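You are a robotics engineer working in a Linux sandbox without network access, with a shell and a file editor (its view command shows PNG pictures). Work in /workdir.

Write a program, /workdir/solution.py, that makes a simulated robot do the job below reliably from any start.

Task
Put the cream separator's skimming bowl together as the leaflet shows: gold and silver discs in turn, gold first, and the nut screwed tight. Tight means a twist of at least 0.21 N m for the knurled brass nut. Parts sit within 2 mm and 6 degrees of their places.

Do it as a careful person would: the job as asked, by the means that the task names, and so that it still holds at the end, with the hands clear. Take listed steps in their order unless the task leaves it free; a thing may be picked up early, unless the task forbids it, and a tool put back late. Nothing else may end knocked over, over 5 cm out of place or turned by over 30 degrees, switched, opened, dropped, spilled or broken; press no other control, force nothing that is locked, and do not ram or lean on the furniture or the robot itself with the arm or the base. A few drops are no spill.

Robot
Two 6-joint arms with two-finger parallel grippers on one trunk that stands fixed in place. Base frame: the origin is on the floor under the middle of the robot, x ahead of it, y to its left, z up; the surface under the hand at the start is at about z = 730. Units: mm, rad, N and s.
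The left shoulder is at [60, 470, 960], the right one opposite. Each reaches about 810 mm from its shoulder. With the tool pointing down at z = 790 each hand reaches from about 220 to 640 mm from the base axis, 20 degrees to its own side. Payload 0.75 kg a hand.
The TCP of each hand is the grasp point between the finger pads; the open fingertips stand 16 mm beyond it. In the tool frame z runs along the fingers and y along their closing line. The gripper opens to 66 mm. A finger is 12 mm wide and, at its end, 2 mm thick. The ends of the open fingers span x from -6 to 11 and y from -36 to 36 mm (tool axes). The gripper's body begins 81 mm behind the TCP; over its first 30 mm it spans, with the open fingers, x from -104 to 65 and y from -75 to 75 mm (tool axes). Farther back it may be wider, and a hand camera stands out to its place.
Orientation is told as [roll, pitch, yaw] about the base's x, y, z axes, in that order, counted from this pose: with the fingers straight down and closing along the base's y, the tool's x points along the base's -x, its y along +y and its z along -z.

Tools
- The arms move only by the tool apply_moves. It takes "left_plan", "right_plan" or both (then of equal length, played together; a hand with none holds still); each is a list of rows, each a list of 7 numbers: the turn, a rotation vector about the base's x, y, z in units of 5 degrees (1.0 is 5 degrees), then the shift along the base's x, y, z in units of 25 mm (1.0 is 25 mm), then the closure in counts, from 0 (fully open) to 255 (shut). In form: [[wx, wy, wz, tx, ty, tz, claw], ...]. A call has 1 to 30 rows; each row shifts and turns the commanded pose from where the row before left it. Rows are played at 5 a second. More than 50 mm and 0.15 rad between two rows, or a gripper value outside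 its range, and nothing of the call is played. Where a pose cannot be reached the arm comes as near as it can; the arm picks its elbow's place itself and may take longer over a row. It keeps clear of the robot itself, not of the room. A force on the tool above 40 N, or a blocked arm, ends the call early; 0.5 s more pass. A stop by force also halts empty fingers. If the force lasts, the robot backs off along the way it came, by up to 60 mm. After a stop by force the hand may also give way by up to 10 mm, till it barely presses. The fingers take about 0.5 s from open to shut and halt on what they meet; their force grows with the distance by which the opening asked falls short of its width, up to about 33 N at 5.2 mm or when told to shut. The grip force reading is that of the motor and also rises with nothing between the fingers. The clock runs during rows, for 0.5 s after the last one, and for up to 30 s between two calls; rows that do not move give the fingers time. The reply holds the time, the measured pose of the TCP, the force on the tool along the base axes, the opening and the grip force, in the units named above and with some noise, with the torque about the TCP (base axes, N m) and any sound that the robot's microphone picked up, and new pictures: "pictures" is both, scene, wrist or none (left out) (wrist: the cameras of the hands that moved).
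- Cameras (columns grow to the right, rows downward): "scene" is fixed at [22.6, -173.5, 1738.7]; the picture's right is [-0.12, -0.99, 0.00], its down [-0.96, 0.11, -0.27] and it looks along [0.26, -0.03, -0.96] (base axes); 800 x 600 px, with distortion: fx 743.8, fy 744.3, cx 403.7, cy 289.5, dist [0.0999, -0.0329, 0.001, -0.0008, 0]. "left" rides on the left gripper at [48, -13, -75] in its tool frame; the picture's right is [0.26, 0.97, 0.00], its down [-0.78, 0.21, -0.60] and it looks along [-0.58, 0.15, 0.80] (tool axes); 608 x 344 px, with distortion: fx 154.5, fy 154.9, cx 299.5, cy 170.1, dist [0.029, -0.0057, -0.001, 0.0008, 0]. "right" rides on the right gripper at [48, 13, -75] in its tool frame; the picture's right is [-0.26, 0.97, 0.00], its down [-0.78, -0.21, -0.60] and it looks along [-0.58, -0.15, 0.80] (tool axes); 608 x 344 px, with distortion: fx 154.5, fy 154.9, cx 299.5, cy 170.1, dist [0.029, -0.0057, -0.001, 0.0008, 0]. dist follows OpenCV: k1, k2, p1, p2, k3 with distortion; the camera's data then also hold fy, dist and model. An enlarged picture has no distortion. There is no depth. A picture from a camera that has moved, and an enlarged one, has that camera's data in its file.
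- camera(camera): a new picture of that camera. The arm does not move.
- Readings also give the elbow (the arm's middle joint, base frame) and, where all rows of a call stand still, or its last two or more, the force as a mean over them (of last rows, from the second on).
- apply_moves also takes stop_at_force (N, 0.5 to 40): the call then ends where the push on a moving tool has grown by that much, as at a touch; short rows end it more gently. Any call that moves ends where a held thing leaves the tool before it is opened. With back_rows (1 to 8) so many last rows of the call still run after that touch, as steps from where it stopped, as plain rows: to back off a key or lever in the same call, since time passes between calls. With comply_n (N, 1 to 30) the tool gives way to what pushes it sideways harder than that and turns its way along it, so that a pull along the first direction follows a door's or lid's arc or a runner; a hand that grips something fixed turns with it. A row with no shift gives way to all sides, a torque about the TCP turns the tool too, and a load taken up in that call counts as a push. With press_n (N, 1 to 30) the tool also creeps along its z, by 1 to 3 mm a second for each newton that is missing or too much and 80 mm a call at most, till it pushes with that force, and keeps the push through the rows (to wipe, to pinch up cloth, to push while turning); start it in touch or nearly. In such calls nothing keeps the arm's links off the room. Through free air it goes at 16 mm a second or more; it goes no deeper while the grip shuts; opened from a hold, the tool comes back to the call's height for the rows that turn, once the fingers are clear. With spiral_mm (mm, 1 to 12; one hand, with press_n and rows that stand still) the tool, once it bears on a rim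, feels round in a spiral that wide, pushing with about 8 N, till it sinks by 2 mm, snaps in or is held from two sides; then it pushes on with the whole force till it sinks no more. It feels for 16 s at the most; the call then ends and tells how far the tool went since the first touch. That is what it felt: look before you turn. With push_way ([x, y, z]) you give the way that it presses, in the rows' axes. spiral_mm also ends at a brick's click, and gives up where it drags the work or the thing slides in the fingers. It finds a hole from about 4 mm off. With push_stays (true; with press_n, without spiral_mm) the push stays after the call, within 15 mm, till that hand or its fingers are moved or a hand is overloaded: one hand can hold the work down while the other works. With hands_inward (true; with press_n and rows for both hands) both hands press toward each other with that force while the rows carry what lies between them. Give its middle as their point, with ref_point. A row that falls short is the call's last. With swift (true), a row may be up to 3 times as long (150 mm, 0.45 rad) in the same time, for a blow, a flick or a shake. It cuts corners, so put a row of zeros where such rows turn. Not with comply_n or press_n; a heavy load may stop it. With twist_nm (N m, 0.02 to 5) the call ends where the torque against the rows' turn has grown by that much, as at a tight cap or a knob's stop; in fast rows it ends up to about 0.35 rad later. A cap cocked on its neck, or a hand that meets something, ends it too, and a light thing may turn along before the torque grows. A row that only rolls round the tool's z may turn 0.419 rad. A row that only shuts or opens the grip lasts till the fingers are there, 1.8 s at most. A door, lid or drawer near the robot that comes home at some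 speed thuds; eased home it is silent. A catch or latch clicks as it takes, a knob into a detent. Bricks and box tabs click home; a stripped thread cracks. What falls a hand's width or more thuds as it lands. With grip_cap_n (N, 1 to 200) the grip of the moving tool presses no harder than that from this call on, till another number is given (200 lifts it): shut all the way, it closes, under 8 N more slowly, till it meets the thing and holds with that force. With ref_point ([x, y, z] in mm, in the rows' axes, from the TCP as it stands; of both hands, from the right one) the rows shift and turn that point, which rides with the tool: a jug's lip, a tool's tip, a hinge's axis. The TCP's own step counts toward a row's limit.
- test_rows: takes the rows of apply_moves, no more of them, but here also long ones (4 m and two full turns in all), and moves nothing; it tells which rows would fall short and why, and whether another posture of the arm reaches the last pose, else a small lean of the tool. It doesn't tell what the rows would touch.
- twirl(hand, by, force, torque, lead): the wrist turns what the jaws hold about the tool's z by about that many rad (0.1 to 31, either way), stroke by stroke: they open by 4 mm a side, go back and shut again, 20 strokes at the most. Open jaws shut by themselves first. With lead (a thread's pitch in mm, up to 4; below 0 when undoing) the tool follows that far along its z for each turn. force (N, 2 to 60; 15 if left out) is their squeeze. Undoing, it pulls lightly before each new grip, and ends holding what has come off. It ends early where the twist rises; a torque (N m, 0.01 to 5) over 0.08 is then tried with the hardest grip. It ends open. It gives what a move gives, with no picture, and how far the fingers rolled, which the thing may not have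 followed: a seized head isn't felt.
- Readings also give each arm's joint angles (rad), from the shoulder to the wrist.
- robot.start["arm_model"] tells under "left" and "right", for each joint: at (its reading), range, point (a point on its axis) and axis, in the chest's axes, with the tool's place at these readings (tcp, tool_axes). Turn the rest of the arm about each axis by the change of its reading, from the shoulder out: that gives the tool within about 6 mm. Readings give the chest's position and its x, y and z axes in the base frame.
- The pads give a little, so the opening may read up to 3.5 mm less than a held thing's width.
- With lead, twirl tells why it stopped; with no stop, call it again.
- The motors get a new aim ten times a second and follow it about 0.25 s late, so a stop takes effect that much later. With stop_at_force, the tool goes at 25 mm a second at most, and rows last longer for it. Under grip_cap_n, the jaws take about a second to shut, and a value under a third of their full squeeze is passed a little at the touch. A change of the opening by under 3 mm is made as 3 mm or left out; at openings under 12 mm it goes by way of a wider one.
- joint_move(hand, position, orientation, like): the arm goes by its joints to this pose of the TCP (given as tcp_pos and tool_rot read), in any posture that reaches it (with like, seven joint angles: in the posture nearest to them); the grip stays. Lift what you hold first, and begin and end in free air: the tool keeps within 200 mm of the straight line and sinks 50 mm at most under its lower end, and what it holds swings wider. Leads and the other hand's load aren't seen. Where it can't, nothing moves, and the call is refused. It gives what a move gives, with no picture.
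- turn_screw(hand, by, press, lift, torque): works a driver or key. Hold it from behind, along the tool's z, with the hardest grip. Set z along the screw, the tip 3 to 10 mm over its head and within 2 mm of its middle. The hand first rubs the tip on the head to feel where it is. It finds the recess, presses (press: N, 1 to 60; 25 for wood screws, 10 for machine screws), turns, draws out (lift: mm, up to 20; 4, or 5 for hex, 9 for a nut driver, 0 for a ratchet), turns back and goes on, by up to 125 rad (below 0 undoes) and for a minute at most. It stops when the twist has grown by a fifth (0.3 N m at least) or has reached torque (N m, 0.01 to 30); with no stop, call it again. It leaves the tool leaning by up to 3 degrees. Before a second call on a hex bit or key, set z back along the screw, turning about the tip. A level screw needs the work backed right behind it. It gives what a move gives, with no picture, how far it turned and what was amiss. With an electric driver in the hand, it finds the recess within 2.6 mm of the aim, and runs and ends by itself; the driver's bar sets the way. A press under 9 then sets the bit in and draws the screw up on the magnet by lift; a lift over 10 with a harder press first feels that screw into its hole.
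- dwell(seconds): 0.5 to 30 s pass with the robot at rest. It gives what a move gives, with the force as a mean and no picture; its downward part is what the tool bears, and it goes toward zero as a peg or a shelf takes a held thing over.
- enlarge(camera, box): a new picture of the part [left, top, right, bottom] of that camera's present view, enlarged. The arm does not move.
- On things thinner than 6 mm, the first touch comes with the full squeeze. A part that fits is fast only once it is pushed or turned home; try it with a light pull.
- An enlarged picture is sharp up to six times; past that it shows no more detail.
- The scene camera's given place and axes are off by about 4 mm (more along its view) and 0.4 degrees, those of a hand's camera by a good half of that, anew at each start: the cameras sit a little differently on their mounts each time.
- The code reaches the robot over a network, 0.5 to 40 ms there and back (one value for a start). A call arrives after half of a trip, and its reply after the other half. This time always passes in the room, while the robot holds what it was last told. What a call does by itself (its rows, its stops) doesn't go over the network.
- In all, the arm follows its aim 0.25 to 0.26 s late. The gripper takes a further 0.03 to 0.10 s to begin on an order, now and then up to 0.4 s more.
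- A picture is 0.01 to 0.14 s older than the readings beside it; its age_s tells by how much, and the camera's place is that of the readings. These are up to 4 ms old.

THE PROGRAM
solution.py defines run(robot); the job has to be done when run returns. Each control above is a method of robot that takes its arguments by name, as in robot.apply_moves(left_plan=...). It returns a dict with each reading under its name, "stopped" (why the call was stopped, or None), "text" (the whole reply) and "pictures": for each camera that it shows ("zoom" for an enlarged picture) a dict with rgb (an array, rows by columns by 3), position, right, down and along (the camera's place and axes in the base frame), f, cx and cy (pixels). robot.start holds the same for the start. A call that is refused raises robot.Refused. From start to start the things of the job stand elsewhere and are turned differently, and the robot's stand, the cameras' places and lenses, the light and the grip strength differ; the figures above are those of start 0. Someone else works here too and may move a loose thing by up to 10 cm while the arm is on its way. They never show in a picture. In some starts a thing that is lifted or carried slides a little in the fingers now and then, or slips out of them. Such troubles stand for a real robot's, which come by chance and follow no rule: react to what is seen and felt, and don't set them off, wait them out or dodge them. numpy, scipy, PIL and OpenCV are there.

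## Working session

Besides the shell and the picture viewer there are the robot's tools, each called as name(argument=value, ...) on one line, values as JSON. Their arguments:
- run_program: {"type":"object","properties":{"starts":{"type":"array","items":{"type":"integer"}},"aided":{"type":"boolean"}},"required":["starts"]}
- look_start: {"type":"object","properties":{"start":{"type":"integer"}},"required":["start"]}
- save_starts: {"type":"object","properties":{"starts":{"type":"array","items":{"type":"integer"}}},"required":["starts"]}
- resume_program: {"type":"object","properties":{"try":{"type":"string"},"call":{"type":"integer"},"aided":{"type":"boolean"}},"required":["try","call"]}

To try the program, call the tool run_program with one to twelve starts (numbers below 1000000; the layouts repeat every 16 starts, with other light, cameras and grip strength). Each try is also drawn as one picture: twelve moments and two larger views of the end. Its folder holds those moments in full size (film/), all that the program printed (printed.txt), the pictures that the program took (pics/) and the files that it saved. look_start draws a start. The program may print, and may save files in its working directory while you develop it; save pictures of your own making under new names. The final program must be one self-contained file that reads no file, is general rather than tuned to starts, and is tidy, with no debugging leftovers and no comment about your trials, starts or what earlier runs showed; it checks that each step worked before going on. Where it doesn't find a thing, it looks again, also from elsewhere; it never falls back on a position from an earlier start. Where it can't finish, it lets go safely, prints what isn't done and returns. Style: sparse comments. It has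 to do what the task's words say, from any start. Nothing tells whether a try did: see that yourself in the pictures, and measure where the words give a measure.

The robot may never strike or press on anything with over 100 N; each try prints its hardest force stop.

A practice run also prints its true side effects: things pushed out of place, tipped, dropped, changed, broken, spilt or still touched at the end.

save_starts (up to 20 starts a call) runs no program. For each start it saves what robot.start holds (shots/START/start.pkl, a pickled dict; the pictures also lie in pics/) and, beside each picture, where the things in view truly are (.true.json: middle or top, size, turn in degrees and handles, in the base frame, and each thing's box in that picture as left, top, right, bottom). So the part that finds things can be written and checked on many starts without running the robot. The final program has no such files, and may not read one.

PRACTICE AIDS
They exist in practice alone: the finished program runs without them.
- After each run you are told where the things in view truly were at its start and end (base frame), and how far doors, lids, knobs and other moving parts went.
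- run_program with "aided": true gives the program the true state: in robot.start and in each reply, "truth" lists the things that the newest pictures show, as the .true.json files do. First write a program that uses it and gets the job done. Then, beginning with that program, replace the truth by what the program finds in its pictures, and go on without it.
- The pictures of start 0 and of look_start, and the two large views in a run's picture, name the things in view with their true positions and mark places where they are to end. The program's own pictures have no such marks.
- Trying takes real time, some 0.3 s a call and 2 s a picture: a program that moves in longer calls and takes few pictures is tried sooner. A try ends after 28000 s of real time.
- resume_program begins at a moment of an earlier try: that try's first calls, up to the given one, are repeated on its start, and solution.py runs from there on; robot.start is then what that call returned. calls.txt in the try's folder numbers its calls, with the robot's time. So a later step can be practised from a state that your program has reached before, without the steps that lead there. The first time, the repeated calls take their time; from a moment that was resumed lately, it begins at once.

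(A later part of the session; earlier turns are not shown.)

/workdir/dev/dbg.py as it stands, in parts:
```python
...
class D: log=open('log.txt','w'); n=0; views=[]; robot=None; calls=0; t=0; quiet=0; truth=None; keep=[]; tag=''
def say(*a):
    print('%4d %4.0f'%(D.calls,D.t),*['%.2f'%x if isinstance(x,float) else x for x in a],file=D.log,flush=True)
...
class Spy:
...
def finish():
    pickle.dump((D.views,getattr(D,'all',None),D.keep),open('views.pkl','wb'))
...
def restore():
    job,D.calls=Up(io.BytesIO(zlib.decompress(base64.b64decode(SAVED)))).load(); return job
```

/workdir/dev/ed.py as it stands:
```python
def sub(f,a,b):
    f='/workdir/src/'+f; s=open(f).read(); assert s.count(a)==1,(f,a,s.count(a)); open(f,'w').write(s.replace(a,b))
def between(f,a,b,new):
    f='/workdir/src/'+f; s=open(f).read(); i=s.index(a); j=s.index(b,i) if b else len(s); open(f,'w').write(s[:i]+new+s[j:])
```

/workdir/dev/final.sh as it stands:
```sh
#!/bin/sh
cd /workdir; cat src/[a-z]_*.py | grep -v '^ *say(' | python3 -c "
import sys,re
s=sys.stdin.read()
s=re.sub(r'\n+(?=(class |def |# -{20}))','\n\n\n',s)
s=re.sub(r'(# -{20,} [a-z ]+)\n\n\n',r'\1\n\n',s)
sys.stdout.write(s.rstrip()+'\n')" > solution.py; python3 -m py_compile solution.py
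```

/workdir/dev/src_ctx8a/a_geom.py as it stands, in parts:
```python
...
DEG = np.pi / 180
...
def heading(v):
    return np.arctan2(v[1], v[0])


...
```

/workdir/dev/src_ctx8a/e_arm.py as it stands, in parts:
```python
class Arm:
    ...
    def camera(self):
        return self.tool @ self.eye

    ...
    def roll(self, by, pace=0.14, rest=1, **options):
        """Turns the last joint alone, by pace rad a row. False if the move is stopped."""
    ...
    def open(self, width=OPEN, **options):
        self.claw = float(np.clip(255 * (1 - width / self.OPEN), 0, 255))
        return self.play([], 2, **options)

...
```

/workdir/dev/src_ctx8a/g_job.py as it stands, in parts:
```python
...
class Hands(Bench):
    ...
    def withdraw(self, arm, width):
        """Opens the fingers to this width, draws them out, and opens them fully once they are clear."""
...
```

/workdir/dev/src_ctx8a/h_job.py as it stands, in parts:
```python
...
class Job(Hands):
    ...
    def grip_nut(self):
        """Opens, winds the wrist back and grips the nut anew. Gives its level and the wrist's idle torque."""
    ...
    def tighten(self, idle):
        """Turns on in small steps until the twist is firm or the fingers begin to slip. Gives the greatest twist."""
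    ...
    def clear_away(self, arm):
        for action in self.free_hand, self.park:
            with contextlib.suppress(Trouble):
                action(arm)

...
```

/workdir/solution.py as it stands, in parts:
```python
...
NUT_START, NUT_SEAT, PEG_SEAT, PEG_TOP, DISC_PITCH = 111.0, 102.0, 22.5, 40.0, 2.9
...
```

```bash
cd /workdir && sed -n '/def grip_nut/,/# ---- the whole/p' src/h_job.py; cat dev/ed.py
```

```text
    def grip_nut(self):
        """Opens, winds the wrist back and grips the nut anew. Gives its level and the wrist's idle torque."""
        arm, nut = self.right, self.nut

        def centre(within):
            goal = hand(apply(nut.W, nut.grip), heading(-arm.tool[:3, 0])) @ pose(-nut.pinch)
            if norm(goal[:3, 3] - arm.tool[:3, 3]) > 15:
                arm.glide(goal, pace=5)
            arm.settle(goal, nut.pinch, within)

        arm.open(nut.width + 14)
        arm.roll(-self.SWING - 0.1 - arm.q[5])
        centre(3)
        level = self.nut_level()
        if level > SPINDLE_TOP:
            raise Trouble('the nut is not on its thread')
        centre(0.8)
        arm.roll(0.1, rest=2)
        idle = arm.twist()
        arm.open(0, grip_cap_n=nut.squeeze)
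        if not nut.fits(arm.width):
            raise Trouble('the fingers miss the nut')
        return level, idle

    def stroke(self, pace, idle):
        """Turns the nut as far as the wrist goes, at pace rad a row. False if it gets snug before."""
        arm = self.right
        for by in np.diff(np.r_[np.arange(arm.q[5], self.SWING - 0.05, 28.9 * pace), self.SWING]):
            if not arm.roll(by, pace, twist_nm=self.SNUG) or arm.twist() - idle > 0.11:
                return False
        return True

    def tighten(self, idle):
        """Turns on in small steps until the twist is firm or the fingers begin to slip. Gives the greatest twist."""
        arm, start, twists, most = self.right, self.right.tool, [0.0], 0.0
        while len(twists) < 25 and arm.roll(0.015, rest=3):
            twists.append(arm.twist() - idle)
            most = max(most, np.mean(twists[-2:]))
            say('TIGHTEN %.2f lag %.3f q %.3f' % (twists[-1], arm.aim[5] - arm.q[5], arm.q[5]), arm.tool[:3, 3])
            if most > self.FIRM or twists[-1] < most - 0.12 or norm((arm.tool - start)[:2, 3]) > 1.5:
                break
        return most

    def screw_nut(self):
        arm, nut, free, idles = self.right, self.nut, True, []
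        above = hand((*self.stack.W[:2, 3], self.HIGH - 15), arm.bearing(self.stack.W[:3, 3]))
        if nut.aloft:
            arm.travel(above, self.HIGH - 15)
        if not nut.aloft or self.nut_level() > SPINDLE_TOP:
            self.pick(arm, nut)
            self.lower(arm, self.stack, SPINDLE_TOP + 1, NUT_START - 2)
            nut.W, nut.aloft, arm.load = standing(*self.stack.W[:2, 3], NUT_START), True, None
            if arm.tool[2, 2] < -0.995:
                free = arm.roll(2.7 - arm.q[5], twist_nm=self.SNUG)
            else:  # a tilted hand cannot turn it
                self.withdraw(arm, nut.width + 14)
                arm.travel(above, self.HIGH - 15)
        for _ in range(24):
            level, idle = self.grip_nut()
            idles.append(idle)
            near = level < NUT_SEAT + 2.7
            if near and not free:
                twist = self.tighten(np.mean(idles))
                say('TW tighten', twist, np.mean(idles))
                if twist > self.TIGHT:
                    print('The nut takes a twist of %.2f N m.' % twist)
                    return self.withdraw(arm, nut.width + 14)
                if twist > self.SNUG:
                    continue
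            elif not free:
                arm.roll(-0.8)  # it may be cocked on the thread
            free = self.stroke(0.03 if near else 0.14, np.mean(idles))
            say('TW stroke', level, idle, free, arm.q[5], arm.twist(), arm.tool[:3, 3])
        raise Trouble('the nut does not get tight')

    # ---- the whole
def sub(f,a,b):
    f='/workdir/src/'+f; s=open(f).read(); assert s.count(a)==1,(f,a,s.count(a)); open(f,'w').write(s.replace(a,b))
def between(f,a,b,new):
    f='/workdir/src/'+f; s=open(f).read(); i=s.index(a); j=s.index(b,i) if b else len(s); open(f,'w').write(s[:i]+new+s[j:])
```

```bash
cd /workdir && python3 - <<'EOF'
import sys; sys.path.insert(0,'dev')
from ed import *
sub('h_job.py','''    def grip_nut(self):
        """Opens, winds the wrist back and grips the nut anew. Gives its level and the wrist's idle torque."""''',
'''    def grip_nut(self, angle):
        """Opens, winds the wrist back to this angle and grips the nut anew. Gives its level and the wrist's idle torque."""''')
sub('h_job.py',"arm.roll(-self.SWING - 0.1 - arm.q[5])","arm.roll(angle - 0.1 - arm.q[5])")
sub('h_job.py',"arm, nut, free, idles = self.right, self.nut, True, []","arm, nut, free, idles, twists = self.right, self.nut, True, [], []")
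sub('h_job.py',"level, idle = self.grip_nut()","level, idle = self.grip_nut(0.19 * (len(twists) % 8) - self.SWING)  # the pads hold better on some spots of the knurl")
sub('h_job.py','''                if twist > self.TIGHT:
                    print('The nut takes a twist of %.2f N m.' % twist)
                    return self.withdraw(arm, nut.width + 14)
                if twist > self.SNUG:
                    continue
''','''                if twist > self.SNUG:
                    twists.append(twist)
                    if max(twists) > (self.FIRM if len(twists) < 4 else self.TIGHT):
                        print('The nut takes a twist of %.2f N m.' % max(twists))
                        return self.withdraw(arm, nut.width + 14)
                    continue
''')
EOF
cat > dev/x18.py <<'EOF'


def nut_truth():
    D.robot.camera(camera='right'); t=[t for t in D.truth or [] if 'nut' in t['name']]
    return t and (t[0]['yaw'],t[0]['centre'])
def run(robot):
    robot=Spy(robot)
    try:
        b=restore(); a=b.right; idles=[0.017]*9; Job.FIRM=0.33
        for k in range(15):
            level,idle=b.grip_nut(0.07*k-b.SWING); idles.append(idle); w=a.width; q=a.q[5]; y=heading(a.tool[:3,1])/DEG; n=nut_truth()
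            most=b.tighten(np.mean(idles))
            say('SWEEP q %.2f hand %.0f width %.1f most %.3f turned %.2f'%(q,y,w,most,a.q[5]-q),n,nut_truth())
        b.withdraw(a,b.nut.width+14); b.clear_away(a)
    except Exception: traceback.print_exc()
    finish()
EOF
sh dev/mk.sh dev/x18.py 056_start75 341
```

```text
(no output)
```

resume_program(try="056_start75", call=341, aided=true)

```text
start 75: the program ran to its end; ended at 1004 s after 367 calls; force stops 0; side effects: none; picture: runs/057_start75/film.png
truly, at the start (base frame, mm): bowl foot with spindle middle [338.0, -148.0, 779.0], turned -117.0 degrees; red sealing ring middle [287.0, -273.0, 744.0], turned -73.0 degrees; feed tube middle [276.0, -435.0, 757.0], turned -10.0 degrees; gold cone disc middle [365.0, 88.0, 760.0], turned -88.0 degrees; silver cone disc middle [281.0, -2.0, 760.0], turned -88.0 degrees; gold cone disc middle [274.0, 172.0, 760.0], turned -88.0 degrees; silver cone disc middle [452.0, 92.0, 760.0], turned -88.0 degrees; gold cone disc middle [368.0, 1.0, 760.0], turned -88.0 degrees; silver cone disc middle [361.0, 175.0, 760.0], turned -88.0 degrees; gold cone disc middle [455.0, 5.0, 760.0], turned -88.0 degrees; silver cone disc middle [278.0, 85.0, 760.0], turned -88.0 degrees; gold cone disc middle [448.0, 179.0, 760.0], turned -88.0 degrees; white top cone middle [400.0, -410.0, 743.0], turned -38.0 degrees; bowl hood middle [591.0, -523.0, 763.0], turned 65.0 degrees; square socket rest middle [455.0, -295.0, 740.0], turned -90.0 degrees; pegged draining board middle [365.0, 88.0, 750.0], turned -88.0 degrees
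truly, at the end (base frame, mm): bowl foot with spindle middle [405.0, -160.0, 793.0], turned -91.0 degrees; red sealing ring middle [406.0, -160.0, 763.0], turned -145.0 degrees; gold cone disc middle [365.0, 88.0, 760.0], turned -88.0 degrees; silver cone disc middle [281.0, -2.0, 760.0], turned -88.0 degrees; gold cone disc middle [274.0, 172.0, 760.0], turned -88.0 degrees; silver cone disc middle [452.0, 92.0, 760.0], turned -88.0 degrees; gold cone disc middle [368.0, 1.0, 760.0], turned -88.0 degrees; silver cone disc middle [361.0, 175.0, 760.0], turned -88.0 degrees; gold cone disc middle [455.0, 5.0, 760.0], turned -88.0 degrees; silver cone disc middle [278.0, 85.0, 760.0], turned -88.0 degrees; gold cone disc middle [448.0, 179.0, 760.0], turned -88.0 degrees; white top cone middle [400.0, -410.0, 743.0], turned -38.0 degrees; bowl hood middle [405.0, -159.0, 798.0], turned 101.0 degrees; knurled brass nut middle [405.0, -160.0, 839.0], turned 72.0 degrees; short end board middle [405.0, 395.0, 769.0], turned -90.0 degrees; short end board middle [405.0, 335.0, 769.0], turned -90.0 degrees
```

```bash
cd /workdir && grep -E "SWEEP" runs/057_start75/log.txt | cut -c1-170; grep -E "TEXT|STOP|Trace" runs/057_start75/log.txt runs/057_start75/printed.txt | cut -c1-200 | head; python3 - <<'EOF'
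rows=[];cur=[]
for l in open('/workdir/runs/057_start75/log.txt'):
    p=l.split()
    if len(p)>3 and p[2]=='TIGHTEN': cur.append(p[3])
    if len(p)>3 and p[2]=='SWEEP': print(p[4],p[8],' '.join(c[1:] if c[0]=='0' else c for c in cur)); cur=[]
EOF
```

```text
 364  630 SWEEP q -2.00 hand -112 width 28.5 most 0.300 turned 0.19 (83.0, [405.0, -160.0, 839.0]) (80.0, [405.0, -160.0, 839.0])
 381  646 SWEEP q -1.92 hand -116 width 28.8 most 0.348 turned 0.05 (81.0, [404.0, -160.0, 839.0]) (80.0, [404.0, -160.0, 839.0])
 406  672 SWEEP q -1.87 hand -119 width 28.8 most 0.292 turned 0.19 (80.0, [405.0, -160.0, 839.0]) (79.0, [404.0, -159.0, 839.0])
 429  698 SWEEP q -1.79 hand -124 width 29.1 most 0.216 turned 0.23 (79.0, [405.0, -160.0, 839.0]) (78.0, [405.0, -160.0, 839.0])
 452  722 SWEEP q -1.72 hand -128 width 29.4 most 0.211 turned 0.17 (78.0, [405.0, -160.0, 839.0]) (78.0, [405.0, -160.0, 839.0])
 472  742 SWEEP q -1.65 hand -132 width 29.4 most 0.140 turned 0.12 (78.0, [404.0, -161.0, 839.0]) (78.0, [403.0, -160.0, 840.0])
 505  780 SWEEP q -1.58 hand -136 width 29.1 most 0.305 turned 0.33 (78.0, [405.0, -160.0, 839.0]) (77.0, [405.0, -160.0, 839.0])
 531  808 SWEEP q -1.51 hand -140 width 28.8 most 0.334 turned 0.21 (77.0, [406.0, -159.0, 839.0]) (76.0, [405.0, -159.0, 839.0])
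 564  845 SWEEP q -1.43 hand -145 width 28.5 most 0.319 turned 0.29 (77.0, [405.0, -160.0, 839.0]) (75.0, [405.0, -160.0, 839.0])
 581  864 SWEEP q -1.37 hand -148 width 28.5 most 0.331 turned 0.10 (75.0, [405.0, -160.0, 839.0]) (74.0, [405.0, -160.0, 839.0])
 600  884 SWEEP q -1.29 hand -153 width 28.5 most 0.283 turned 0.15 (74.0, [405.0, -160.0, 839.0]) (73.0, [405.0, -160.0, 839.0])
 626  912 SWEEP q -1.23 hand -157 width 28.8 most 0.272 turned 0.20 (73.0, [405.0, -160.0, 839.0]) (73.0, [405.0, -160.0, 839.0])
 649  937 SWEEP q -1.16 hand -160 width 29.1 most 0.221 turned 0.23 (73.0, [405.0, -160.0, 839.0]) (73.0, [405.0, -160.0, 839.0])
 667  955 SWEEP q -1.09 hand -164 width 29.1 most 0.171 turned 0.12 (73.0, [404.0, -160.0, 839.0]) (74.0, [405.0, -159.0, 839.0])
 702  995 SWEEP q -1.02 hand -169 width 29.1 most 0.307 turned 0.31 (74.0, [405.0, -160.0, 839.0]) (72.0, [405.0, -160.0, 839.0])
-2.00 28.5 .07 .16 .19 .17 .22 .26 .30 .28 .33 .24 .28 .30 .27 .28 .27
-1.92 28.8 .09 .15 .26 .26 .35 .34
-1.87 28.8 .17 .22 .29 .30 .27 .26 .26 .27 .25 .18 .22 .24 .17 .16
-1.79 29.1 .01 .14 .22 .21 .20 .21 .20 .23 .18 .18 .13 .16 .11 .12 .11 .09
-1.72 29.4 .08 .15 .17 .21 .21 .14 .16 .12 .11 .11 .09 .08
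-1.65 29.4 .09 .13 .15 .09 .11 .12 .06 .05 .07
-1.58 29.1 .03 .08 .09 .09 -0.02 -0.01 .04 .01 .07 .10 .11 .14 .14 .18 .23 .23 .24 .29 .29 .30 .31 .28 .28 .23
-1.51 28.8 .05 .05 .02 -0.05 .02 .04 .07 .13 .17 .09 .19 .27 .28 .27 .31 .34 .32
-1.43 28.5 .03 .07 .10 .11 .13 .19 .17 .23 .23 .21 .28 .34 .28 .33 .31 .25 .30 .26 .27 .25 .24 .20
-1.37 28.5 .09 .14 .19 .20 .25 .25 .28 .25 .31 .35
-1.29 28.5 .10 .21 .29 .25 .31 .26 .29 .27 .26 .24 .25 .27
-1.23 28.8 .10 .14 .28 .26 .26 .26 .26 .23 .22 .18 .19 .16 .21 .17 .15
-1.16 29.1 .19 .23 .21 .20 .24 .20 .18 .17 .18 .16 .18 .14 .14 .12 .14 .08
-1.09 29.1 .09 .14 .19 .15 .14 .15 .10 .00
-1.02 29.1 .00 -0.00 .10 .09 .09 .06 .10 .07 .04 .04 .01 .02 .05 .12 .09 .14 .21 .21 .21 .20 .29 .30 .28 .33
```

```bash
cd /workdir && python3 - <<'EOF'
import sys; sys.path.insert(0,'dev')
from ed import *
between('h_job.py',"        for _ in range(24):\n            level, idle = self.grip_nut","            elif not free:",'''        for _ in range(24):
            # The pads hold better on some spots of the knurl, so each try at tightening takes another one.
            level, idle = self.grip_nut(0.19 * (len(twists) % 6) - self.SWING)
            idles.append(idle)
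            near = level < NUT_SEAT + 2.7
            if near and not free:
                twists.append(self.tighten(np.mean(idles)))
                say('TW tighten', twists[-1], np.mean(idles))
                if max(twists) > (self.FIRM if len(twists) < 4 else self.TIGHT):
                    print('The nut takes a twist of %.2f N m.' % max(twists))
                    return self.withdraw(arm, nut.width + 14)
                if twists[-1] > self.SNUG:
                    continue
''')
EOF
sh dev/final.sh && cp solution.py dev/final_058.py && diff dev/final_054.py solution.py; grep -cE "say\(|truth|pickle" solution.py
```

```text
1566,1567c1566,1567
<     def grip_nut(self):
<         """Opens, winds the wrist back and grips the nut anew. Gives its level and the wrist's idle torque."""
---
>     def grip_nut(self, angle):
>         """Opens, winds the wrist back to this angle and grips the nut anew. Gives its level and the wrist's idle torque."""
1577c1577
<         arm.roll(-self.SWING - 0.1 - arm.q[5])
---
>         arm.roll(angle - 0.1 - arm.q[5])
1609c1609
<         arm, nut, free, idles = self.right, self.nut, True, []
---
>         arm, nut, free, idles, twists = self.right, self.nut, True, [], []
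1623c1623,1624
<             level, idle = self.grip_nut()
---
>             # The pads hold better on some spots of the knurl, so each try at tightening takes another one.
>             level, idle = self.grip_nut(0.19 * (len(twists) % 6) - self.SWING)
1627,1629c1628,1630
<                 twist = self.tighten(np.mean(idles))
<                 if twist > self.TIGHT:
<                     print('The nut takes a twist of %.2f N m.' % twist)
---
>                 twists.append(self.tighten(np.mean(idles)))
>                 if max(twists) > (self.FIRM if len(twists) < 4 else self.TIGHT):
>                     print('The nut takes a twist of %.2f N m.' % max(twists))
1631c1632
<                 if twist > self.SNUG:
---
>                 if twists[-1] > self.SNUG:
0
```

run_program(starts=[82,83,84,85,86,87,88,89,90,91,92,93])

```text
start 82: the program ran to its end; ended at 1004 s after 650 calls; force stops 0; side effects: none; picture: runs/058_start82/film.png
truly, at the start (base frame, mm): bowl foot with spindle middle [278.0, -148.0, 779.0], turned 150.0 degrees; red sealing ring middle [340.0, -323.0, 744.0], turned -93.0 degrees; feed tube middle [345.0, -460.0, 757.0], turned 113.0 degrees; gold cone disc middle [371.0, 59.0, 760.0], turned -98.0 degrees; silver cone disc middle [273.0, -16.0, 760.0], turned -98.0 degrees; gold cone disc middle [296.0, 156.0, 760.0], turned -98.0 degrees; silver cone disc middle [457.0, 47.0, 760.0], turned -98.0 degrees; gold cone disc middle [360.0, -28.0, 760.0], turned -98.0 degrees; silver cone disc middle [382.0, 145.0, 760.0], turned -98.0 degrees; gold cone disc middle [446.0, -39.0, 760.0], turned -98.0 degrees; silver cone disc middle [285.0, 70.0, 760.0], turned -98.0 degrees; gold cone disc middle [469.0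, 134.0, 760.0], turned -98.0 degrees; white top cone middle [249.0, -304.0, 743.0], turned 142.0 degrees; bowl hood middle [464.0, -443.0, 763.0], turned -23.0 degrees; knurled brass nut middle [244.0, -537.0, 737.0], turned 0.0 degrees; pegged draining board middle [371.0, 59.0, 750.0], turned -98.0 degrees
truly, at the end (base frame, mm): bowl foot with spindle middle [405.0, -160.0, 793.0], turned 88.0 degrees; red sealing ring middle [405.0, -160.0, 763.0], turned -124.0 degrees; gold cone disc middle [405.0, -161.0, 784.0], turned -117.0 degrees; silver cone disc middle [405.0, -160.0, 782.0], turned -113.0 degrees; gold cone disc middle [405.0, -160.0, 796.0], turned -114.0 degrees; silver cone disc middle [405.0, -160.0, 793.0], turned -98.0 degrees; gold cone disc middle [405.0, -160.0, 779.0], turned -119.0 degrees; silver cone disc middle [405.0, -160.0, 799.0], turned -139.0 degrees; gold cone disc middle [405.0, -160.0, 790.0], turned -98.0 degrees; silver cone disc middle [405.0, -161.0, 787.0], turned -115.0 degrees; gold cone disc middle [405.0, -160.0, 802.0], turned -132.0 degrees; bowl hood middle [405.0, -160.0, 798.0], turned 17.0 degrees; knurled brass nut middle [405.0, -160.0, 839.0], turned 53.0 degrees; short end board middle [405.0, 395.0, 769.0], turned -90.0 degrees; short end board middle [405.0, 335.0, 769.0], turned -90.0 degrees; carved flower block middle [290.0, 365.0, 741.0], turned -90.0 degrees
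The nut takes a twist of 0.29 N m.
The bowl is assembled and the nut is tight.

start 83: the program ran to its end; ended at 1131 s after 701 calls; force stops 0; side effects: none; picture: runs/058_start83/film.png
truly, at the start (base frame, mm): bowl foot with spindle middle [403.0, -426.0, 779.0], turned -156.0 degrees; red sealing ring middle [362.0, -268.0, 744.0], turned -114.0 degrees; feed tube middle [558.0, -488.0, 757.0], turned -34.0 degrees; gold cone disc middle [354.0, 83.0, 760.0], turned -88.0 degrees; silver cone disc middle [271.0, -8.0, 760.0], turned -88.0 degrees; gold cone disc middle [264.0, 166.0, 760.0], turned -88.0 degrees; silver cone disc middle [441.0, 86.0, 760.0], turned -88.0 degrees; gold cone disc middle [358.0, -4.0, 760.0], turned -88.0 degrees; silver cone disc middle [351.0, 170.0, 760.0], turned -88.0 degrees; gold cone disc middle [445.0, -1.0, 760.0], turned -88.0 degrees; silver cone disc middle [268.0, 79.0, 760.0], turned -88.0 degrees; gold cone disc middle [438.0, 173.0, 760.0], turned -88.0 degrees; white top cone middle [320.0, -156.0, 743.0], turned 132.0 degrees; bowl hood middle [244.0, -302.0, 763.0], turned -99.0 degrees; knurled brass nut middle [469.0, -558.0, 737.0], turned -174.0 degrees; square socket rest middle [455.0, -295.0, 740.0], turned -90.0 degrees
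truly, at the end (base frame, mm): bowl foot with spindle middle [405.0, -160.0, 793.0], turned -91.0 degrees; red sealing ring middle [405.0, -161.0, 763.0], turned -126.0 degrees; gold cone disc middle [405.0, -161.0, 785.0], turned -105.0 degrees; silver cone disc middle [405.0, -161.0, 787.0], turned -105.0 degrees; gold cone disc middle [405.0, -161.0, 802.0], turned -126.0 degrees; silver cone disc middle [405.0, -160.0, 793.0], turned -92.0 degrees; gold cone disc middle [405.0, -161.0, 779.0], turned -105.0 degrees; silver cone disc middle [405.0, -160.0, 799.0], turned -135.0 degrees; gold cone disc middle [405.0, -160.0, 790.0], turned -92.0 degrees; silver cone disc middle [405.0, -160.0, 782.0], turned -121.0 degrees; gold cone disc middle [405.0, -160.0, 796.0], turned -104.0 degrees; white top cone middle [405.0, -161.0, 811.0], turned 127.0 degrees; bowl hood middle [405.0, -161.0, 798.0], turned -102.0 degrees; knurled brass nut middle [405.0, -160.0, 839.0], turned -137.0 degrees; short end board middle [405.0, 395.0, 769.0], turned -90.0 degrees; short end board middle [405.0, 335.0, 769.0], turned -90.0 degrees
The nut takes a twist of 0.31 N m.
The bowl is assembled and the nut is tight.

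start 84: the program ran to its end; ended at 971 s after 619 calls; force stops 0; side effects: none; picture: runs/058_start84/film.png
truly, at the start (base frame, mm): bowl foot with spindle middle [449.0, -222.0, 778.0], turned -101.0 degrees; red sealing ring middle [337.0, -289.0, 744.0], turned -83.0 degrees; feed tube middle [449.0, -462.0, 757.0], turned -107.0 degrees; gold cone disc middle [365.0, 27.0, 760.0], turned -88.0 degrees; silver cone disc middle [280.0, -62.0, 760.0], turned -88.0 degrees; gold cone disc middle [276.0, 112.0, 760.0], turned -88.0 degrees; silver cone disc middle [452.0, 30.0, 760.0], turned -88.0 degrees; gold cone disc middle [367.0, -59.0, 760.0], turned -88.0 degrees; silver cone disc middle [363.0, 114.0, 760.0], turned -88.0 degrees; gold cone disc middle [454.0, -57.0, 760.0], turned -88.0 degrees; silver cone disc middle [278.0, 25.0, 760.0], turned -88.0 degrees; gold cone disc middle [450.0, 117.0, 760.0], turned -88.0 degrees; white top cone middle [272.0, -168.0, 743.0], turned -118.0 degrees; bowl hood middle [271.0, -446.0, 763.0], turned 9.0 degrees; knurled brass nut middle [274.0, -566.0, 737.0], turned 13.0 degrees; pegged draining board middle [365.0, 27.0, 750.0], turned -88.0 degrees
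truly, at the end (base frame, mm): bowl foot with spindle middle [405.0, -160.0, 793.0], turned -91.0 degrees; red sealing ring middle [405.0, -160.0, 763.0], turned -123.0 degrees; feed tube middle [405.0, -160.0, 796.0], turned -65.0 degrees; gold cone disc middle [406.0, -160.0, 779.0], turned -106.0 degrees; silver cone disc middle [406.0, -160.0, 782.0], turned -121.0 degrees; gold cone disc middle [405.0, -159.0, 785.0], turned -121.0 degrees; silver cone disc middle [406.0, -159.0, 799.0], turned -93.0 degrees; gold cone disc middle [406.0, -160.0, 790.0], turned -108.0 degrees; silver cone disc middle [406.0, -160.0, 793.0], turned -121.0 degrees; gold cone disc middle [406.0, -159.0, 796.0], turned -93.0 degrees; silver cone disc middle [405.0, -160.0, 788.0], turned -122.0 degrees; gold cone disc middle [406.0, -160.0, 802.0], turned -113.0 degrees; white top cone middle [405.0, -160.0, 811.0], turned -138.0 degrees; bowl hood middle [405.0, -160.0, 798.0], turned 51.0 degrees; knurled brass nut middle [405.0, -160.0, 839.0], turned 81.0 degrees; short end board middle [405.0, 395.0, 769.0], turned -90.0 degrees
The nut takes a twist of 0.30 N m.
The bowl is assembled and the nut is tight.

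start 85: the program ran to its end; ended at 996 s after 630 calls; force stops 0; side effects: none; picture: runs/058_start85/film.png
truly, at the start (base frame, mm): bowl foot with spindle middle [333.0, -202.0, 779.0], turned 132.0 degrees; red sealing ring middle [391.0, -376.0, 744.0], turned -95.0 degrees; feed tube middle [593.0, -542.0, 757.0], turned -2.0 degrees; gold cone disc middle [428.0, 13.0, 760.0], turned -92.0 degrees; silver cone disc middle [338.0, -71.0, 760.0], turned -92.0 degrees; gold cone disc middle [345.0, 103.0, 760.0], turned -92.0 degrees; silver cone disc middle [515.0, 10.0, 760.0], turned -92.0 degrees; gold cone disc middle [425.0, -74.0, 760.0], turned -92.0 degrees; silver cone disc middle [432.0, 100.0, 760.0], turned -92.0 degrees; gold cone disc middle [512.0, -77.0, 760.0], turned -92.0 degrees; silver cone disc middle [342.0, 16.0, 760.0], turned -92.0 degrees; gold cone disc middle [519.0, 97.0, 760.0], turned -92.0 degrees; white top cone middle [281.0, -335.0, 743.0], turned -120.0 degrees; bowl hood middle [317.0, -516.0, 763.0], turned 164.0 degrees; knurled brass nut middle [341.0, -600.0, 737.0], turned -99.0 degrees; pegged seal rest middle [391.0, -376.0, 739.0], turned -95.0 degrees
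truly, at the end (base frame, mm): bowl foot with spindle middle [455.0, -210.0, 793.0], turned 89.0 degrees; red sealing ring middle [455.0, -210.0, 763.0], turned -142.0 degrees; gold cone disc middle [455.0, -210.0, 779.0], turned -126.0 degrees; silver cone disc middle [455.0, -210.0, 788.0], turned -98.0 degrees; gold cone disc middle [455.0, -210.0, 785.0], turned -97.0 degrees; silver cone disc middle [455.0, -210.0, 799.0], turned -110.0 degrees; gold cone disc middle [456.0, -210.0, 790.0], turned -110.0 degrees; silver cone disc middle [455.0, -210.0, 793.0], turned -110.0 degrees; silver cone disc middle [455.0, -210.0, 782.0], turned -109.0 degrees; gold cone disc middle [455.0, -210.0, 802.0], turned -110.0 degrees; white top cone middle [455.0, -210.0, 811.0], turned -120.0 degrees; bowl hood middle [455.0, -210.0, 798.0], turned -154.0 degrees; knurled brass nut middle [455.0, -210.0, 839.0], turned -47.0 degrees; short end board middle [455.0, 345.0, 769.0], turned -90.0 degrees; pegged seal rest middle [391.0, -375.0, 739.0], turned -95.0 degrees; carved flower block middle [340.0, 315.0, 741.0], turned -90.0 degrees
The nut takes a twist of 0.30 N m.
The bowl is assembled and the nut is tight.

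start 86: the program ran to its end; ended at 1116 s after 713 calls; force stops 0; side effects: none; picture: runs/058_start86/film.png
truly, at the start (base frame, mm): bowl foot with spindle middle [324.0, -176.0, 779.0], turned -73.0 degrees; red sealing ring middle [308.0, -314.0, 744.0], turned -89.0 degrees; feed tube middle [360.0, -506.0, 757.0], turned -146.0 degrees; gold cone disc middle [346.0, 86.0, 760.0], turned -91.0 degrees; silver cone disc middle [258.0, 0.0, 760.0], turned -91.0 degrees; gold cone disc middle [261.0, 174.0, 760.0], turned -91.0 degrees; silver cone disc middle [433.0, 85.0, 760.0], turned -91.0 degrees; gold cone disc middle [345.0, -1.0, 760.0], turned -91.0 degrees; silver cone disc middle [348.0, 173.0, 760.0], turned -91.0 degrees; gold cone disc middle [432.0, -2.0, 760.0], turned -91.0 degrees; silver cone disc middle [259.0, 87.0, 760.0], turned -91.0 degrees; gold cone disc middle [435.0, 172.0, 760.0], turned -91.0 degrees; white top cone middle [399.0, -406.0, 743.0], turned 94.0 degrees; bowl hood middle [585.0, -493.0, 763.0], turned 97.0 degrees; knurled brass nut middle [325.0, -423.0, 737.0], turned -136.0 degrees; square socket rest middle [455.0, -295.0, 740.0], turned -90.0 degrees
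truly, at the end (base frame, mm): bowl foot with spindle middle [405.0, -160.0, 793.0], turned -91.0 degrees; red sealing ring middle [405.0, -160.0, 763.0], turned -124.0 degrees; feed tube middle [405.0, -160.0, 796.0], turned -102.0 degrees; gold cone disc middle [405.0, -160.0, 785.0], turned -106.0 degrees; silver cone disc middle [405.0, -159.0, 782.0], turned -112.0 degrees; gold cone disc middle [405.0, -160.0, 802.0], turned -113.0 degrees; silver cone disc middle [406.0, -160.0, 799.0], turned -130.0 degrees; gold cone disc middle [405.0, -160.0, 779.0], turned -107.0 degrees; silver cone disc middle [406.0, -160.0, 793.0], turned -122.0 degrees; gold cone disc middle [405.0, -160.0, 790.0], turned -92.0 degrees; silver cone disc middle [405.0, -160.0, 788.0], turned -121.0 degrees; gold cone disc middle [406.0, -160.0, 796.0], turned -135.0 degrees; white top cone middle [406.0, -160.0, 811.0], turned 125.0 degrees; bowl hood middle [405.0, -160.0, 798.0], turned 141.0 degrees; knurled brass nut middle [405.0, -160.0, 839.0], turned -114.0 degrees; short end board middle [405.0, 395.0, 769.0], turned -90.0 degrees
The nut takes a twist of 0.31 N m.
The bowl is assembled and the nut is tight.

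start 87: the program ran to its end; ended at 1168 s after 741 calls; force stops 0; side effects: none; picture: runs/058_start87/film.png
truly, at the start (base frame, mm): bowl foot with spindle middle [453.0, -421.0, 779.0], turned 76.0 degrees; red sealing ring middle [288.0, -257.0, 744.0], turned -82.0 degrees; feed tube middle [254.0, -97.0, 757.0], turned 171.0 degrees; gold cone disc middle [347.0, 84.0, 760.0], turned -86.0 degrees; silver cone disc middle [266.0, -8.0, 760.0], turned -86.0 degrees; gold cone disc middle [255.0, 166.0, 760.0], turned -86.0 degrees; silver cone disc middle [434.0, 90.0, 760.0], turned -86.0 degrees; gold cone disc middle [353.0, -3.0, 760.0], turned -86.0 degrees; silver cone disc middle [342.0, 171.0, 760.0], turned -86.0 degrees; gold cone disc middle [440.0, 3.0, 760.0], turned -86.0 degrees; silver cone disc middle [261.0, 79.0, 760.0], turned -86.0 degrees; gold cone disc middle [429.0, 177.0, 760.0], turned -86.0 degrees; white top cone middle [283.0, -387.0, 743.0], turned -124.0 degrees; bowl hood middle [303.0, -504.0, 763.0], turned -161.0 degrees; knurled brass nut middle [584.0, -417.0, 737.0], turned 54.0 degrees; square socket rest middle [455.0, -295.0, 740.0], turned -90.0 degrees
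truly, at the end (base frame, mm): bowl foot with spindle middle [405.0, -160.0, 793.0], turned 89.0 degrees; red sealing ring middle [406.0, -160.0, 763.0], turned -143.0 degrees; feed tube middle [405.0, -160.0, 796.0], turned 150.0 degrees; gold cone disc middle [406.0, -160.0, 785.0], turned -104.0 degrees; silver cone disc middle [406.0, -160.0, 782.0], turned -104.0 degrees; gold cone disc middle [406.0, -160.0, 802.0], turned -97.0 degrees; silver cone disc middle [406.0, -159.0, 799.0], turned -121.0 degrees; gold cone disc middle [406.0, -160.0, 779.0], turned -100.0 degrees; silver cone disc middle [405.0, -159.0, 793.0], turned -122.0 degrees; gold cone disc middle [406.0, -160.0, 790.0], turned -89.0 degrees; silver cone disc middle [406.0, -160.0, 788.0], turned -149.0 degrees; gold cone disc middle [405.0, -160.0, 796.0], turned -131.0 degrees; bowl hood middle [405.0, -160.0, 798.0], turned -105.0 degrees; knurled brass nut middle [405.0, -160.0, 839.0], turned 107.0 degrees; short end board middle [405.0, 395.0, 769.0], turned -90.0 degrees; short end board middle [405.0, 335.0, 769.0], turned -90.0 degrees
The nut takes a twist of 0.29 N m.
The bowl is assembled and the nut is tight.

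start 88: the program ran to its end; ended at 1092 s after 717 calls; force stops 0; side effects: none; picture: runs/058_start88/film.png
truly, at the start (base frame, mm): bowl foot with spindle middle [287.0, -114.0, 779.0], turned 8.0 degrees; red sealing ring middle [319.0, -308.0, 744.0], turned -111.0 degrees; feed tube middle [284.0, -525.0, 757.0], turned -146.0 degrees; gold cone disc middle [368.0, 87.0, 760.0], turned -93.0 degrees; silver cone disc middle [276.0, 6.0, 760.0], turned -93.0 degrees; gold cone disc middle [287.0, 179.0, 760.0], turned -93.0 degrees; silver cone disc middle [455.0, 82.0, 760.0], turned -93.0 degrees; gold cone disc middle [363.0, 0.0, 760.0], turned -93.0 degrees; silver cone disc middle [373.0, 174.0, 760.0], turned -93.0 degrees; gold cone disc middle [450.0, -5.0, 760.0], turned -93.0 degrees; silver cone disc middle [281.0, 92.0, 760.0], turned -93.0 degrees; gold cone disc middle [460.0, 169.0, 760.0], turned -93.0 degrees; white top cone middle [322.0, -429.0, 743.0], turned -115.0 degrees; bowl hood middle [433.0, -435.0, 763.0], turned 43.0 degrees; knurled brass nut middle [485.0, -543.0, 737.0], turned -33.0 degrees; pegged draining board middle [368.0, 87.0, 750.0], turned -93.0 degrees
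truly, at the end (base frame, mm): bowl foot with spindle middle [405.0, -160.0, 793.0], turned -1.0 degrees; red sealing ring middle [406.0, -160.0, 763.0], turned -123.0 degrees; gold cone disc middle [405.0, -160.0, 784.0], turned -115.0 degrees; silver cone disc middle [405.0, -160.0, 782.0], turned -115.0 degrees; gold cone disc middle [405.0, -159.0, 802.0], turned -87.0 degrees; silver cone disc middle [405.0, -159.0, 799.0], turned -123.0 degrees; gold cone disc middle [405.0, -160.0, 779.0], turned -115.0 degrees; silver cone disc middle [406.0, -159.0, 793.0], turned -119.0 degrees; gold cone disc middle [405.0, -160.0, 790.0], turned -102.0 degrees; silver cone disc middle [406.0, -160.0, 787.0], turned -117.0 degrees; gold cone disc middle [405.0, -159.0, 796.0], turned -90.0 degrees; white top cone middle [405.0, -159.0, 811.0], turned -89.0 degrees; bowl hood middle [406.0, -160.0, 798.0], turned 79.0 degrees; knurled brass nut middle [405.0, -160.0, 839.0], turned 20.0 degrees; short end board middle [405.0, 395.0, 769.0], turned -90.0 degrees; short end board middle [405.0, 335.0, 769.0], turned -90.0 degrees
The nut takes a twist of 0.29 N m.
The bowl is assembled and the nut is tight.

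start 89: the program ran to its end; ended at 1049 s after 676 calls; force stops 0; side effects: none; picture: runs/058_start89/film.png
truly, at the start (base frame, mm): bowl foot with spindle middle [455.0, -280.0, 787.0], turned -110.0 degrees; red sealing ring middle [333.0, -341.0, 744.0], turned -60.0 degrees; feed tube middle [470.0, -427.0, 757.0], turned -167.0 degrees; gold cone disc middle [371.0, 49.0, 760.0], turned -93.0 degrees; silver cone disc middle [280.0, -34.0, 760.0], turned -93.0 degrees; gold cone disc middle [288.0, 140.0, 760.0], turned -93.0 degrees; silver cone disc middle [458.0, 44.0, 760.0], turned -93.0 degrees; gold cone disc middle [367.0, -38.0, 760.0], turned -93.0 degrees; silver cone disc middle [375.0, 136.0, 760.0], turned -93.0 degrees; gold cone disc middle [453.0, -42.0, 760.0], turned -93.0 degrees; silver cone disc middle [284.0, 53.0, 760.0], turned -93.0 degrees; gold cone disc middle [462.0, 131.0, 760.0], turned -93.0 degrees; white top cone middle [311.0, -210.0, 743.0], turned 148.0 degrees; bowl hood middle [296.0, -534.0, 763.0], turned 120.0 degrees; knurled brass nut middle [249.0, -357.0, 737.0], turned 79.0 degrees; pegged draining board middle [371.0, 49.0, 750.0], turned -93.0 degrees
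truly, at the end (base frame, mm): bowl foot with spindle middle [405.0, -160.0, 793.0], turned -91.0 degrees; red sealing ring middle [405.0, -160.0, 763.0], turned 29.0 degrees; feed tube middle [405.0, -160.0, 796.0], turned -110.0 degrees; gold cone disc middle [405.0, -161.0, 784.0], turned -110.0 degrees; silver cone disc middle [405.0, -161.0, 787.0], turned -110.0 degrees; gold cone disc middle [405.0, -160.0, 790.0], turned -124.0 degrees; silver cone disc middle [406.0, -161.0, 793.0], turned -109.0 degrees; gold cone disc middle [405.0, -161.0, 779.0], turned -110.0 degrees; silver cone disc middle [405.0, -161.0, 799.0], turned -139.0 degrees; gold cone disc middle [405.0, -160.0, 796.0], turned -94.0 degrees; silver cone disc middle [405.0, -161.0, 782.0], turned -110.0 degrees; gold cone disc middle [405.0, -160.0, 802.0], turned 160.0 degrees; white top cone middle [405.0, -160.0, 811.0], turned 113.0 degrees; bowl hood middle [405.0, -161.0, 798.0], turned 177.0 degrees; knurled brass nut middle [405.0, -160.0, 839.0], turned 108.0 degrees; short end board middle [405.0, 395.0, 769.0], turned -90.0 degrees
The nut takes a twist of 0.32 N m.
The bowl is assembled and the nut is tight.

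start 90: the program ran to its end; ended at 1144 s after 763 calls; force stops 0; side effects: none; picture: runs/058_start90/film.png
truly, at the start (base frame, mm): bowl foot with spindle middle [553.0, -266.0, 787.0], turned -113.0 degrees; red sealing ring middle [409.0, -286.0, 744.0], turned -114.0 degrees; feed tube middle [570.0, -428.0, 757.0], turned 3.0 degrees; gold cone disc middle [465.0, 87.0, 760.0], turned -98.0 degrees; silver cone disc middle [368.0, 12.0, 760.0], turned -98.0 degrees; gold cone disc middle [391.0, 184.0, 760.0], turned -98.0 degrees; silver cone disc middle [552.0, 75.0, 760.0], turned -98.0 degrees; gold cone disc middle [454.0, 0.0, 760.0], turned -98.0 degrees; silver cone disc middle [477.0, 173.0, 760.0], turned -98.0 degrees; gold cone disc middle [540.0, -11.0, 760.0], turned -98.0 degrees; silver cone disc middle [379.0, 98.0, 760.0], turned -98.0 degrees; gold cone disc middle [563.0, 161.0, 760.0], turned -98.0 degrees; white top cone middle [395.0, -116.0, 743.0], turned -29.0 degrees; bowl hood middle [483.0, -502.0, 763.0], turned -104.0 degrees; knurled brass nut middle [361.0, -410.0, 737.0], turned 177.0 degrees; pegged seal rest middle [409.0, -286.0, 739.0], turned -114.0 degrees
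truly, at the end (base frame, mm): bowl foot with spindle middle [505.0, -160.0, 793.0], turned -91.0 degrees; red sealing ring middle [505.0, -160.0, 763.0], turned -123.0 degrees; feed tube middle [505.0, -160.0, 796.0], turned 45.0 degrees; gold cone disc middle [505.0, -160.0, 791.0], turned -146.0 degrees; silver cone disc middle [504.0, -161.0, 782.0], turned -129.0 degrees; gold cone disc middle [504.0, -160.0, 802.0], turned -136.0 degrees; silver cone disc middle [505.0, -161.0, 799.0], turned -141.0 degrees; gold cone disc middle [505.0, -161.0, 779.0], turned -106.0 degrees; silver cone disc middle [504.0, -161.0, 793.0], turned -102.0 degrees; gold cone disc middle [505.0, -160.0, 785.0], turned -112.0 degrees; silver cone disc middle [505.0, -161.0, 788.0], turned -129.0 degrees; gold cone disc middle [504.0, -160.0, 796.0], turned -137.0 degrees; white top cone middle [505.0, -160.0, 811.0], turned -43.0 degrees; bowl hood middle [505.0, -161.0, 798.0], turned -82.0 degrees; knurled brass nut middle [505.0, -160.0, 839.0], turned -173.0 degrees; carved flower block middle [390.0, 365.0, 741.0], turned -90.0 degrees
The nut takes a twist of 0.32 N m.
The bowl is assembled and the nut is tight.

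start 91: the program ran to its end; ended at 1140 s after 726 calls; force stops 0; side effects: none; picture: runs/058_start91/film.png
truly, at the start (base frame, mm): bowl foot with spindle middle [338.0, -148.0, 779.0], turned -117.0 degrees; red sealing ring middle [287.0, -273.0, 744.0], turned -73.0 degrees; feed tube middle [276.0, -435.0, 757.0], turned -10.0 degrees; gold cone disc middle [365.0, 88.0, 760.0], turned -88.0 degrees; silver cone disc middle [281.0, -2.0, 760.0], turned -88.0 degrees; gold cone disc middle [274.0, 171.0, 760.0], turned -88.0 degrees; silver cone disc middle [452.0, 92.0, 760.0], turned -88.0 degrees; gold cone disc middle [368.0, 1.0, 760.0], turned -88.0 degrees; silver cone disc middle [361.0, 175.0, 760.0], turned -88.0 degrees; gold cone disc middle [455.0, 5.0, 760.0], turned -88.0 degrees; silver cone disc middle [278.0, 85.0, 760.0], turned -88.0 degrees; gold cone disc middle [448.0, 178.0, 760.0], turned -88.0 degrees; white top cone middle [400.0, -410.0, 743.0], turned -38.0 degrees; bowl hood middle [591.0, -523.0, 763.0], turned 65.0 degrees; knurled brass nut middle [257.0, -529.0, 737.0], turned 44.0 degrees; pegged draining board middle [365.0, 88.0, 750.0], turned -88.0 degrees
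truly, at the end (base frame, mm): bowl foot with spindle middle [405.0, -160.0, 793.0], turned -92.0 degrees; red sealing ring middle [405.0, -160.0, 763.0], turned -141.0 degrees; gold cone disc middle [405.0, -159.0, 785.0], turned -89.0 degrees; silver cone disc middle [406.0, -159.0, 782.0], turned -76.0 degrees; gold cone disc middle [406.0, -159.0, 802.0], turned -123.0 degrees; silver cone disc middle [406.0, -159.0, 799.0], turned -93.0 degrees; gold cone disc middle [405.0, -160.0, 779.0], turned -105.0 degrees; silver cone disc middle [405.0, -160.0, 793.0], turned -106.0 degrees; gold cone disc middle [406.0, -159.0, 790.0], turned -92.0 degrees; silver cone disc middle [405.0, -160.0, 788.0], turned -106.0 degrees; gold cone disc middle [406.0, -159.0, 796.0], turned -128.0 degrees; white top cone middle [405.0, -160.0, 811.0], turned -9.0 degrees; bowl hood middle [405.0, -160.0, 798.0], turned 108.0 degrees; knurled brass nut middle [405.0, -160.0, 839.0], turned 97.0 degrees; short end board middle [405.0, 395.0, 769.0], turned -90.0 degrees; short end board middle [405.0, 335.0, 769.0], turned -90.0 degrees
The nut takes a twist of 0.32 N m.
The bowl is assembled and the nut is tight.

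start 92: the program ran to its end; ended at 1086 s after 679 calls; force stops 0; side effects: none; picture: runs/058_start92/film.png
truly, at the start (base frame, mm): bowl foot with spindle middle [455.0, -219.0, 780.0], turned -175.0 degrees; red sealing ring middle [364.0, -298.0, 744.0], turned -89.0 degrees; feed tube middle [303.0, -413.0, 757.0], turned -156.0 degrees; gold cone disc middle [348.0, 83.0, 760.0], turned -90.0 degrees; silver cone disc middle [261.0, -5.0, 760.0], turned -90.0 degrees; gold cone disc middle [260.0, 169.0, 760.0], turned -90.0 degrees; silver cone disc middle [435.0, 83.0, 760.0], turned -90.0 degrees; gold cone disc middle [348.0, -4.0, 760.0], turned -90.0 degrees; silver cone disc middle [347.0, 170.0, 760.0], turned -90.0 degrees; gold cone disc middle [435.0, -4.0, 760.0], turned -90.0 degrees; silver cone disc middle [261.0, 82.0, 760.0], turned -90.0 degrees; gold cone disc middle [434.0, 170.0, 760.0], turned -90.0 degrees; white top cone middle [324.0, -199.0, 743.0], turned 101.0 degrees; bowl hood middle [334.0, -504.0, 763.0], turned -173.0 degrees; knurled brass nut middle [253.0, -515.0, 737.0], turned 0.0 degrees; square socket rest middle [467.0, -287.0, 740.0], turned -90.0 degrees
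truly, at the end (base frame, mm): bowl foot with spindle middle [405.0, -160.0, 793.0], turned 179.0 degrees; red sealing ring middle [405.0, -160.0, 763.0], turned -123.0 degrees; gold cone disc middle [405.0, -160.0, 785.0], turned -106.0 degrees; silver cone disc middle [405.0, -160.0, 782.0], turned -112.0 degrees; gold cone disc middle [405.0, -160.0, 802.0], turned -108.0 degrees; silver cone disc middle [405.0, -160.0, 793.0], turned -105.0 degrees; gold cone disc middle [405.0, -160.0, 779.0], turned -102.0 degrees; silver cone disc middle [405.0, -160.0, 799.0], turned -132.0 degrees; gold cone disc middle [405.0, -160.0, 790.0], turned -88.0 degrees; silver cone disc middle [405.0, -160.0, 788.0], turned -121.0 degrees; gold cone disc middle [405.0, -160.0, 796.0], turned -144.0 degrees; white top cone middle [405.0, -160.0, 811.0], turned 69.0 degrees; bowl hood middle [405.0, -161.0, 798.0], turned -136.0 degrees; knurled brass nut middle [405.0, -160.0, 839.0], turned 24.0 degrees; short end board middle [405.0, 395.0, 769.0], turned -90.0 degrees; short end board middle [405.0, 335.0, 769.0], turned -90.0 degrees
The nut takes a twist of 0.30 N m.
The bowl is assembled and the nut is tight.

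start 93: the program ran to its end; ended at 997 s after 644 calls; force stops 0; side effects: none; picture: runs/058_start93/film.png
truly, at the start (base frame, mm): bowl foot with spindle middle [331.0, -415.0, 779.0], turned 92.0 degrees; red sealing ring middle [332.0, -313.0, 744.0], turned -80.0 degrees; feed tube middle [460.0, -420.0, 757.0], turned 10.0 degrees; gold cone disc middle [361.0, 24.0, 760.0], turned -98.0 degrees; silver cone disc middle [263.0, -50.0, 760.0], turned -98.0 degrees; gold cone disc middle [287.0, 122.0, 760.0], turned -98.0 degrees; silver cone disc middle [448.0, 13.0, 760.0], turned -98.0 degrees; gold cone disc middle [350.0, -62.0, 760.0], turned -98.0 degrees; silver cone disc middle [373.0, 111.0, 760.0], turned -98.0 degrees; gold cone disc middle [436.0, -73.0, 760.0], turned -98.0 degrees; silver cone disc middle [275.0, 36.0, 760.0], turned -98.0 degrees; gold cone disc middle [459.0, 99.0, 760.0], turned -98.0 degrees; white top cone middle [321.0, -178.0, 743.0], turned -84.0 degrees; bowl hood middle [467.0, -507.0, 763.0], turned -175.0 degrees; knurled brass nut middle [249.0, -491.0, 737.0], turned -3.0 degrees; pegged draining board middle [361.0, 24.0, 750.0], turned -98.0 degrees
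truly, at the end (base frame, mm): bowl foot with spindle middle [405.0, -160.0, 793.0], turned 89.0 degrees; red sealing ring middle [405.0, -160.0, 763.0], turned -125.0 degrees; feed tube middle [405.0, -160.0, 796.0], turned 84.0 degrees; gold cone disc middle [406.0, -160.0, 779.0], turned -120.0 degrees; silver cone disc middle [405.0, -159.0, 782.0], turned -115.0 degrees; gold cone disc middle [406.0, -160.0, 790.0], turned -130.0 degrees; silver cone disc middle [405.0, -159.0, 793.0], turned -100.0 degrees; gold cone disc middle [405.0, -159.0, 784.0], turned -115.0 degrees; silver cone disc middle [405.0, -160.0, 799.0], turned -117.0 degrees; gold cone disc middle [405.0, -160.0, 796.0], turned -86.0 degrees; silver cone disc middle [405.0, -159.0, 787.0], turned -115.0 degrees; gold cone disc middle [405.0, -160.0, 802.0], turned -123.0 degrees; white top cone middle [405.0, -160.0, 811.0], turned -100.0 degrees; bowl hood middle [405.0, -160.0, 798.0], turned -140.0 degrees; knurled brass nut middle [405.0, -160.0, 839.0], turned 34.0 degrees; short end board middle [405.0, 395.0, 769.0], turned -90.0 degrees
The nut takes a twist of 0.29 N m.
The bowl is assembled and the nut is tight.
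```

```bash
cd /workdir; cmp solution.py runs/058_start93/solution.py && echo same; ls runs/058_start82/film | head -20; ls runs/058_start82/pics | tail -4; ls runs/058_start82/pics | wc -l; grep -c "Trying" runs/058_start*/printed.txt | tr '\n' ' '; python3 - <<'EOF'
import cv2,numpy as np
ims=[]
for s in range(82,94):
    im=cv2.imread(f'/workdir/runs/058_start{s}/film.png')[600:1000,40:600]
    im=cv2.resize(im,(420,300),interpolation=cv2.INTER_AREA); cv2.putText(im,str(s),(8,290),0,0.9,(0,255,255),2); ims.append(im)
cv2.imwrite('/workdir/dev/ends058.png',np.vstack([np.hstack(ims[k:k+4]) for k in (0,4,8)]))
EOF
```

```text
same
00_0s.png
01_32s.png
02_80s.png
03_138s.png
04_176s.png
05_251s.png
06_312s.png
07_431s.png
08_533s.png
09_658s.png
10_906s.png
11_1004s.png
665_zoom.json
665_zoom.png
679_zoom.json
679_zoom.png
350
runs/058_start82/printed.txt:0 runs/058_start83/printed.txt:0 runs/058_start84/printed.txt:0 runs/058_start85/printed.txt:0 runs/058_start86/printed.txt:0 runs/058_start87/printed.txt:0 runs/058_start88/printed.txt:0 runs/058_start89/printed.txt:0 runs/058_start90/printed.txt:0 runs/058_start91/printed.txt:0 runs/058_start92/printed.txt:0 runs/058_start93/printed.txt:0 
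```

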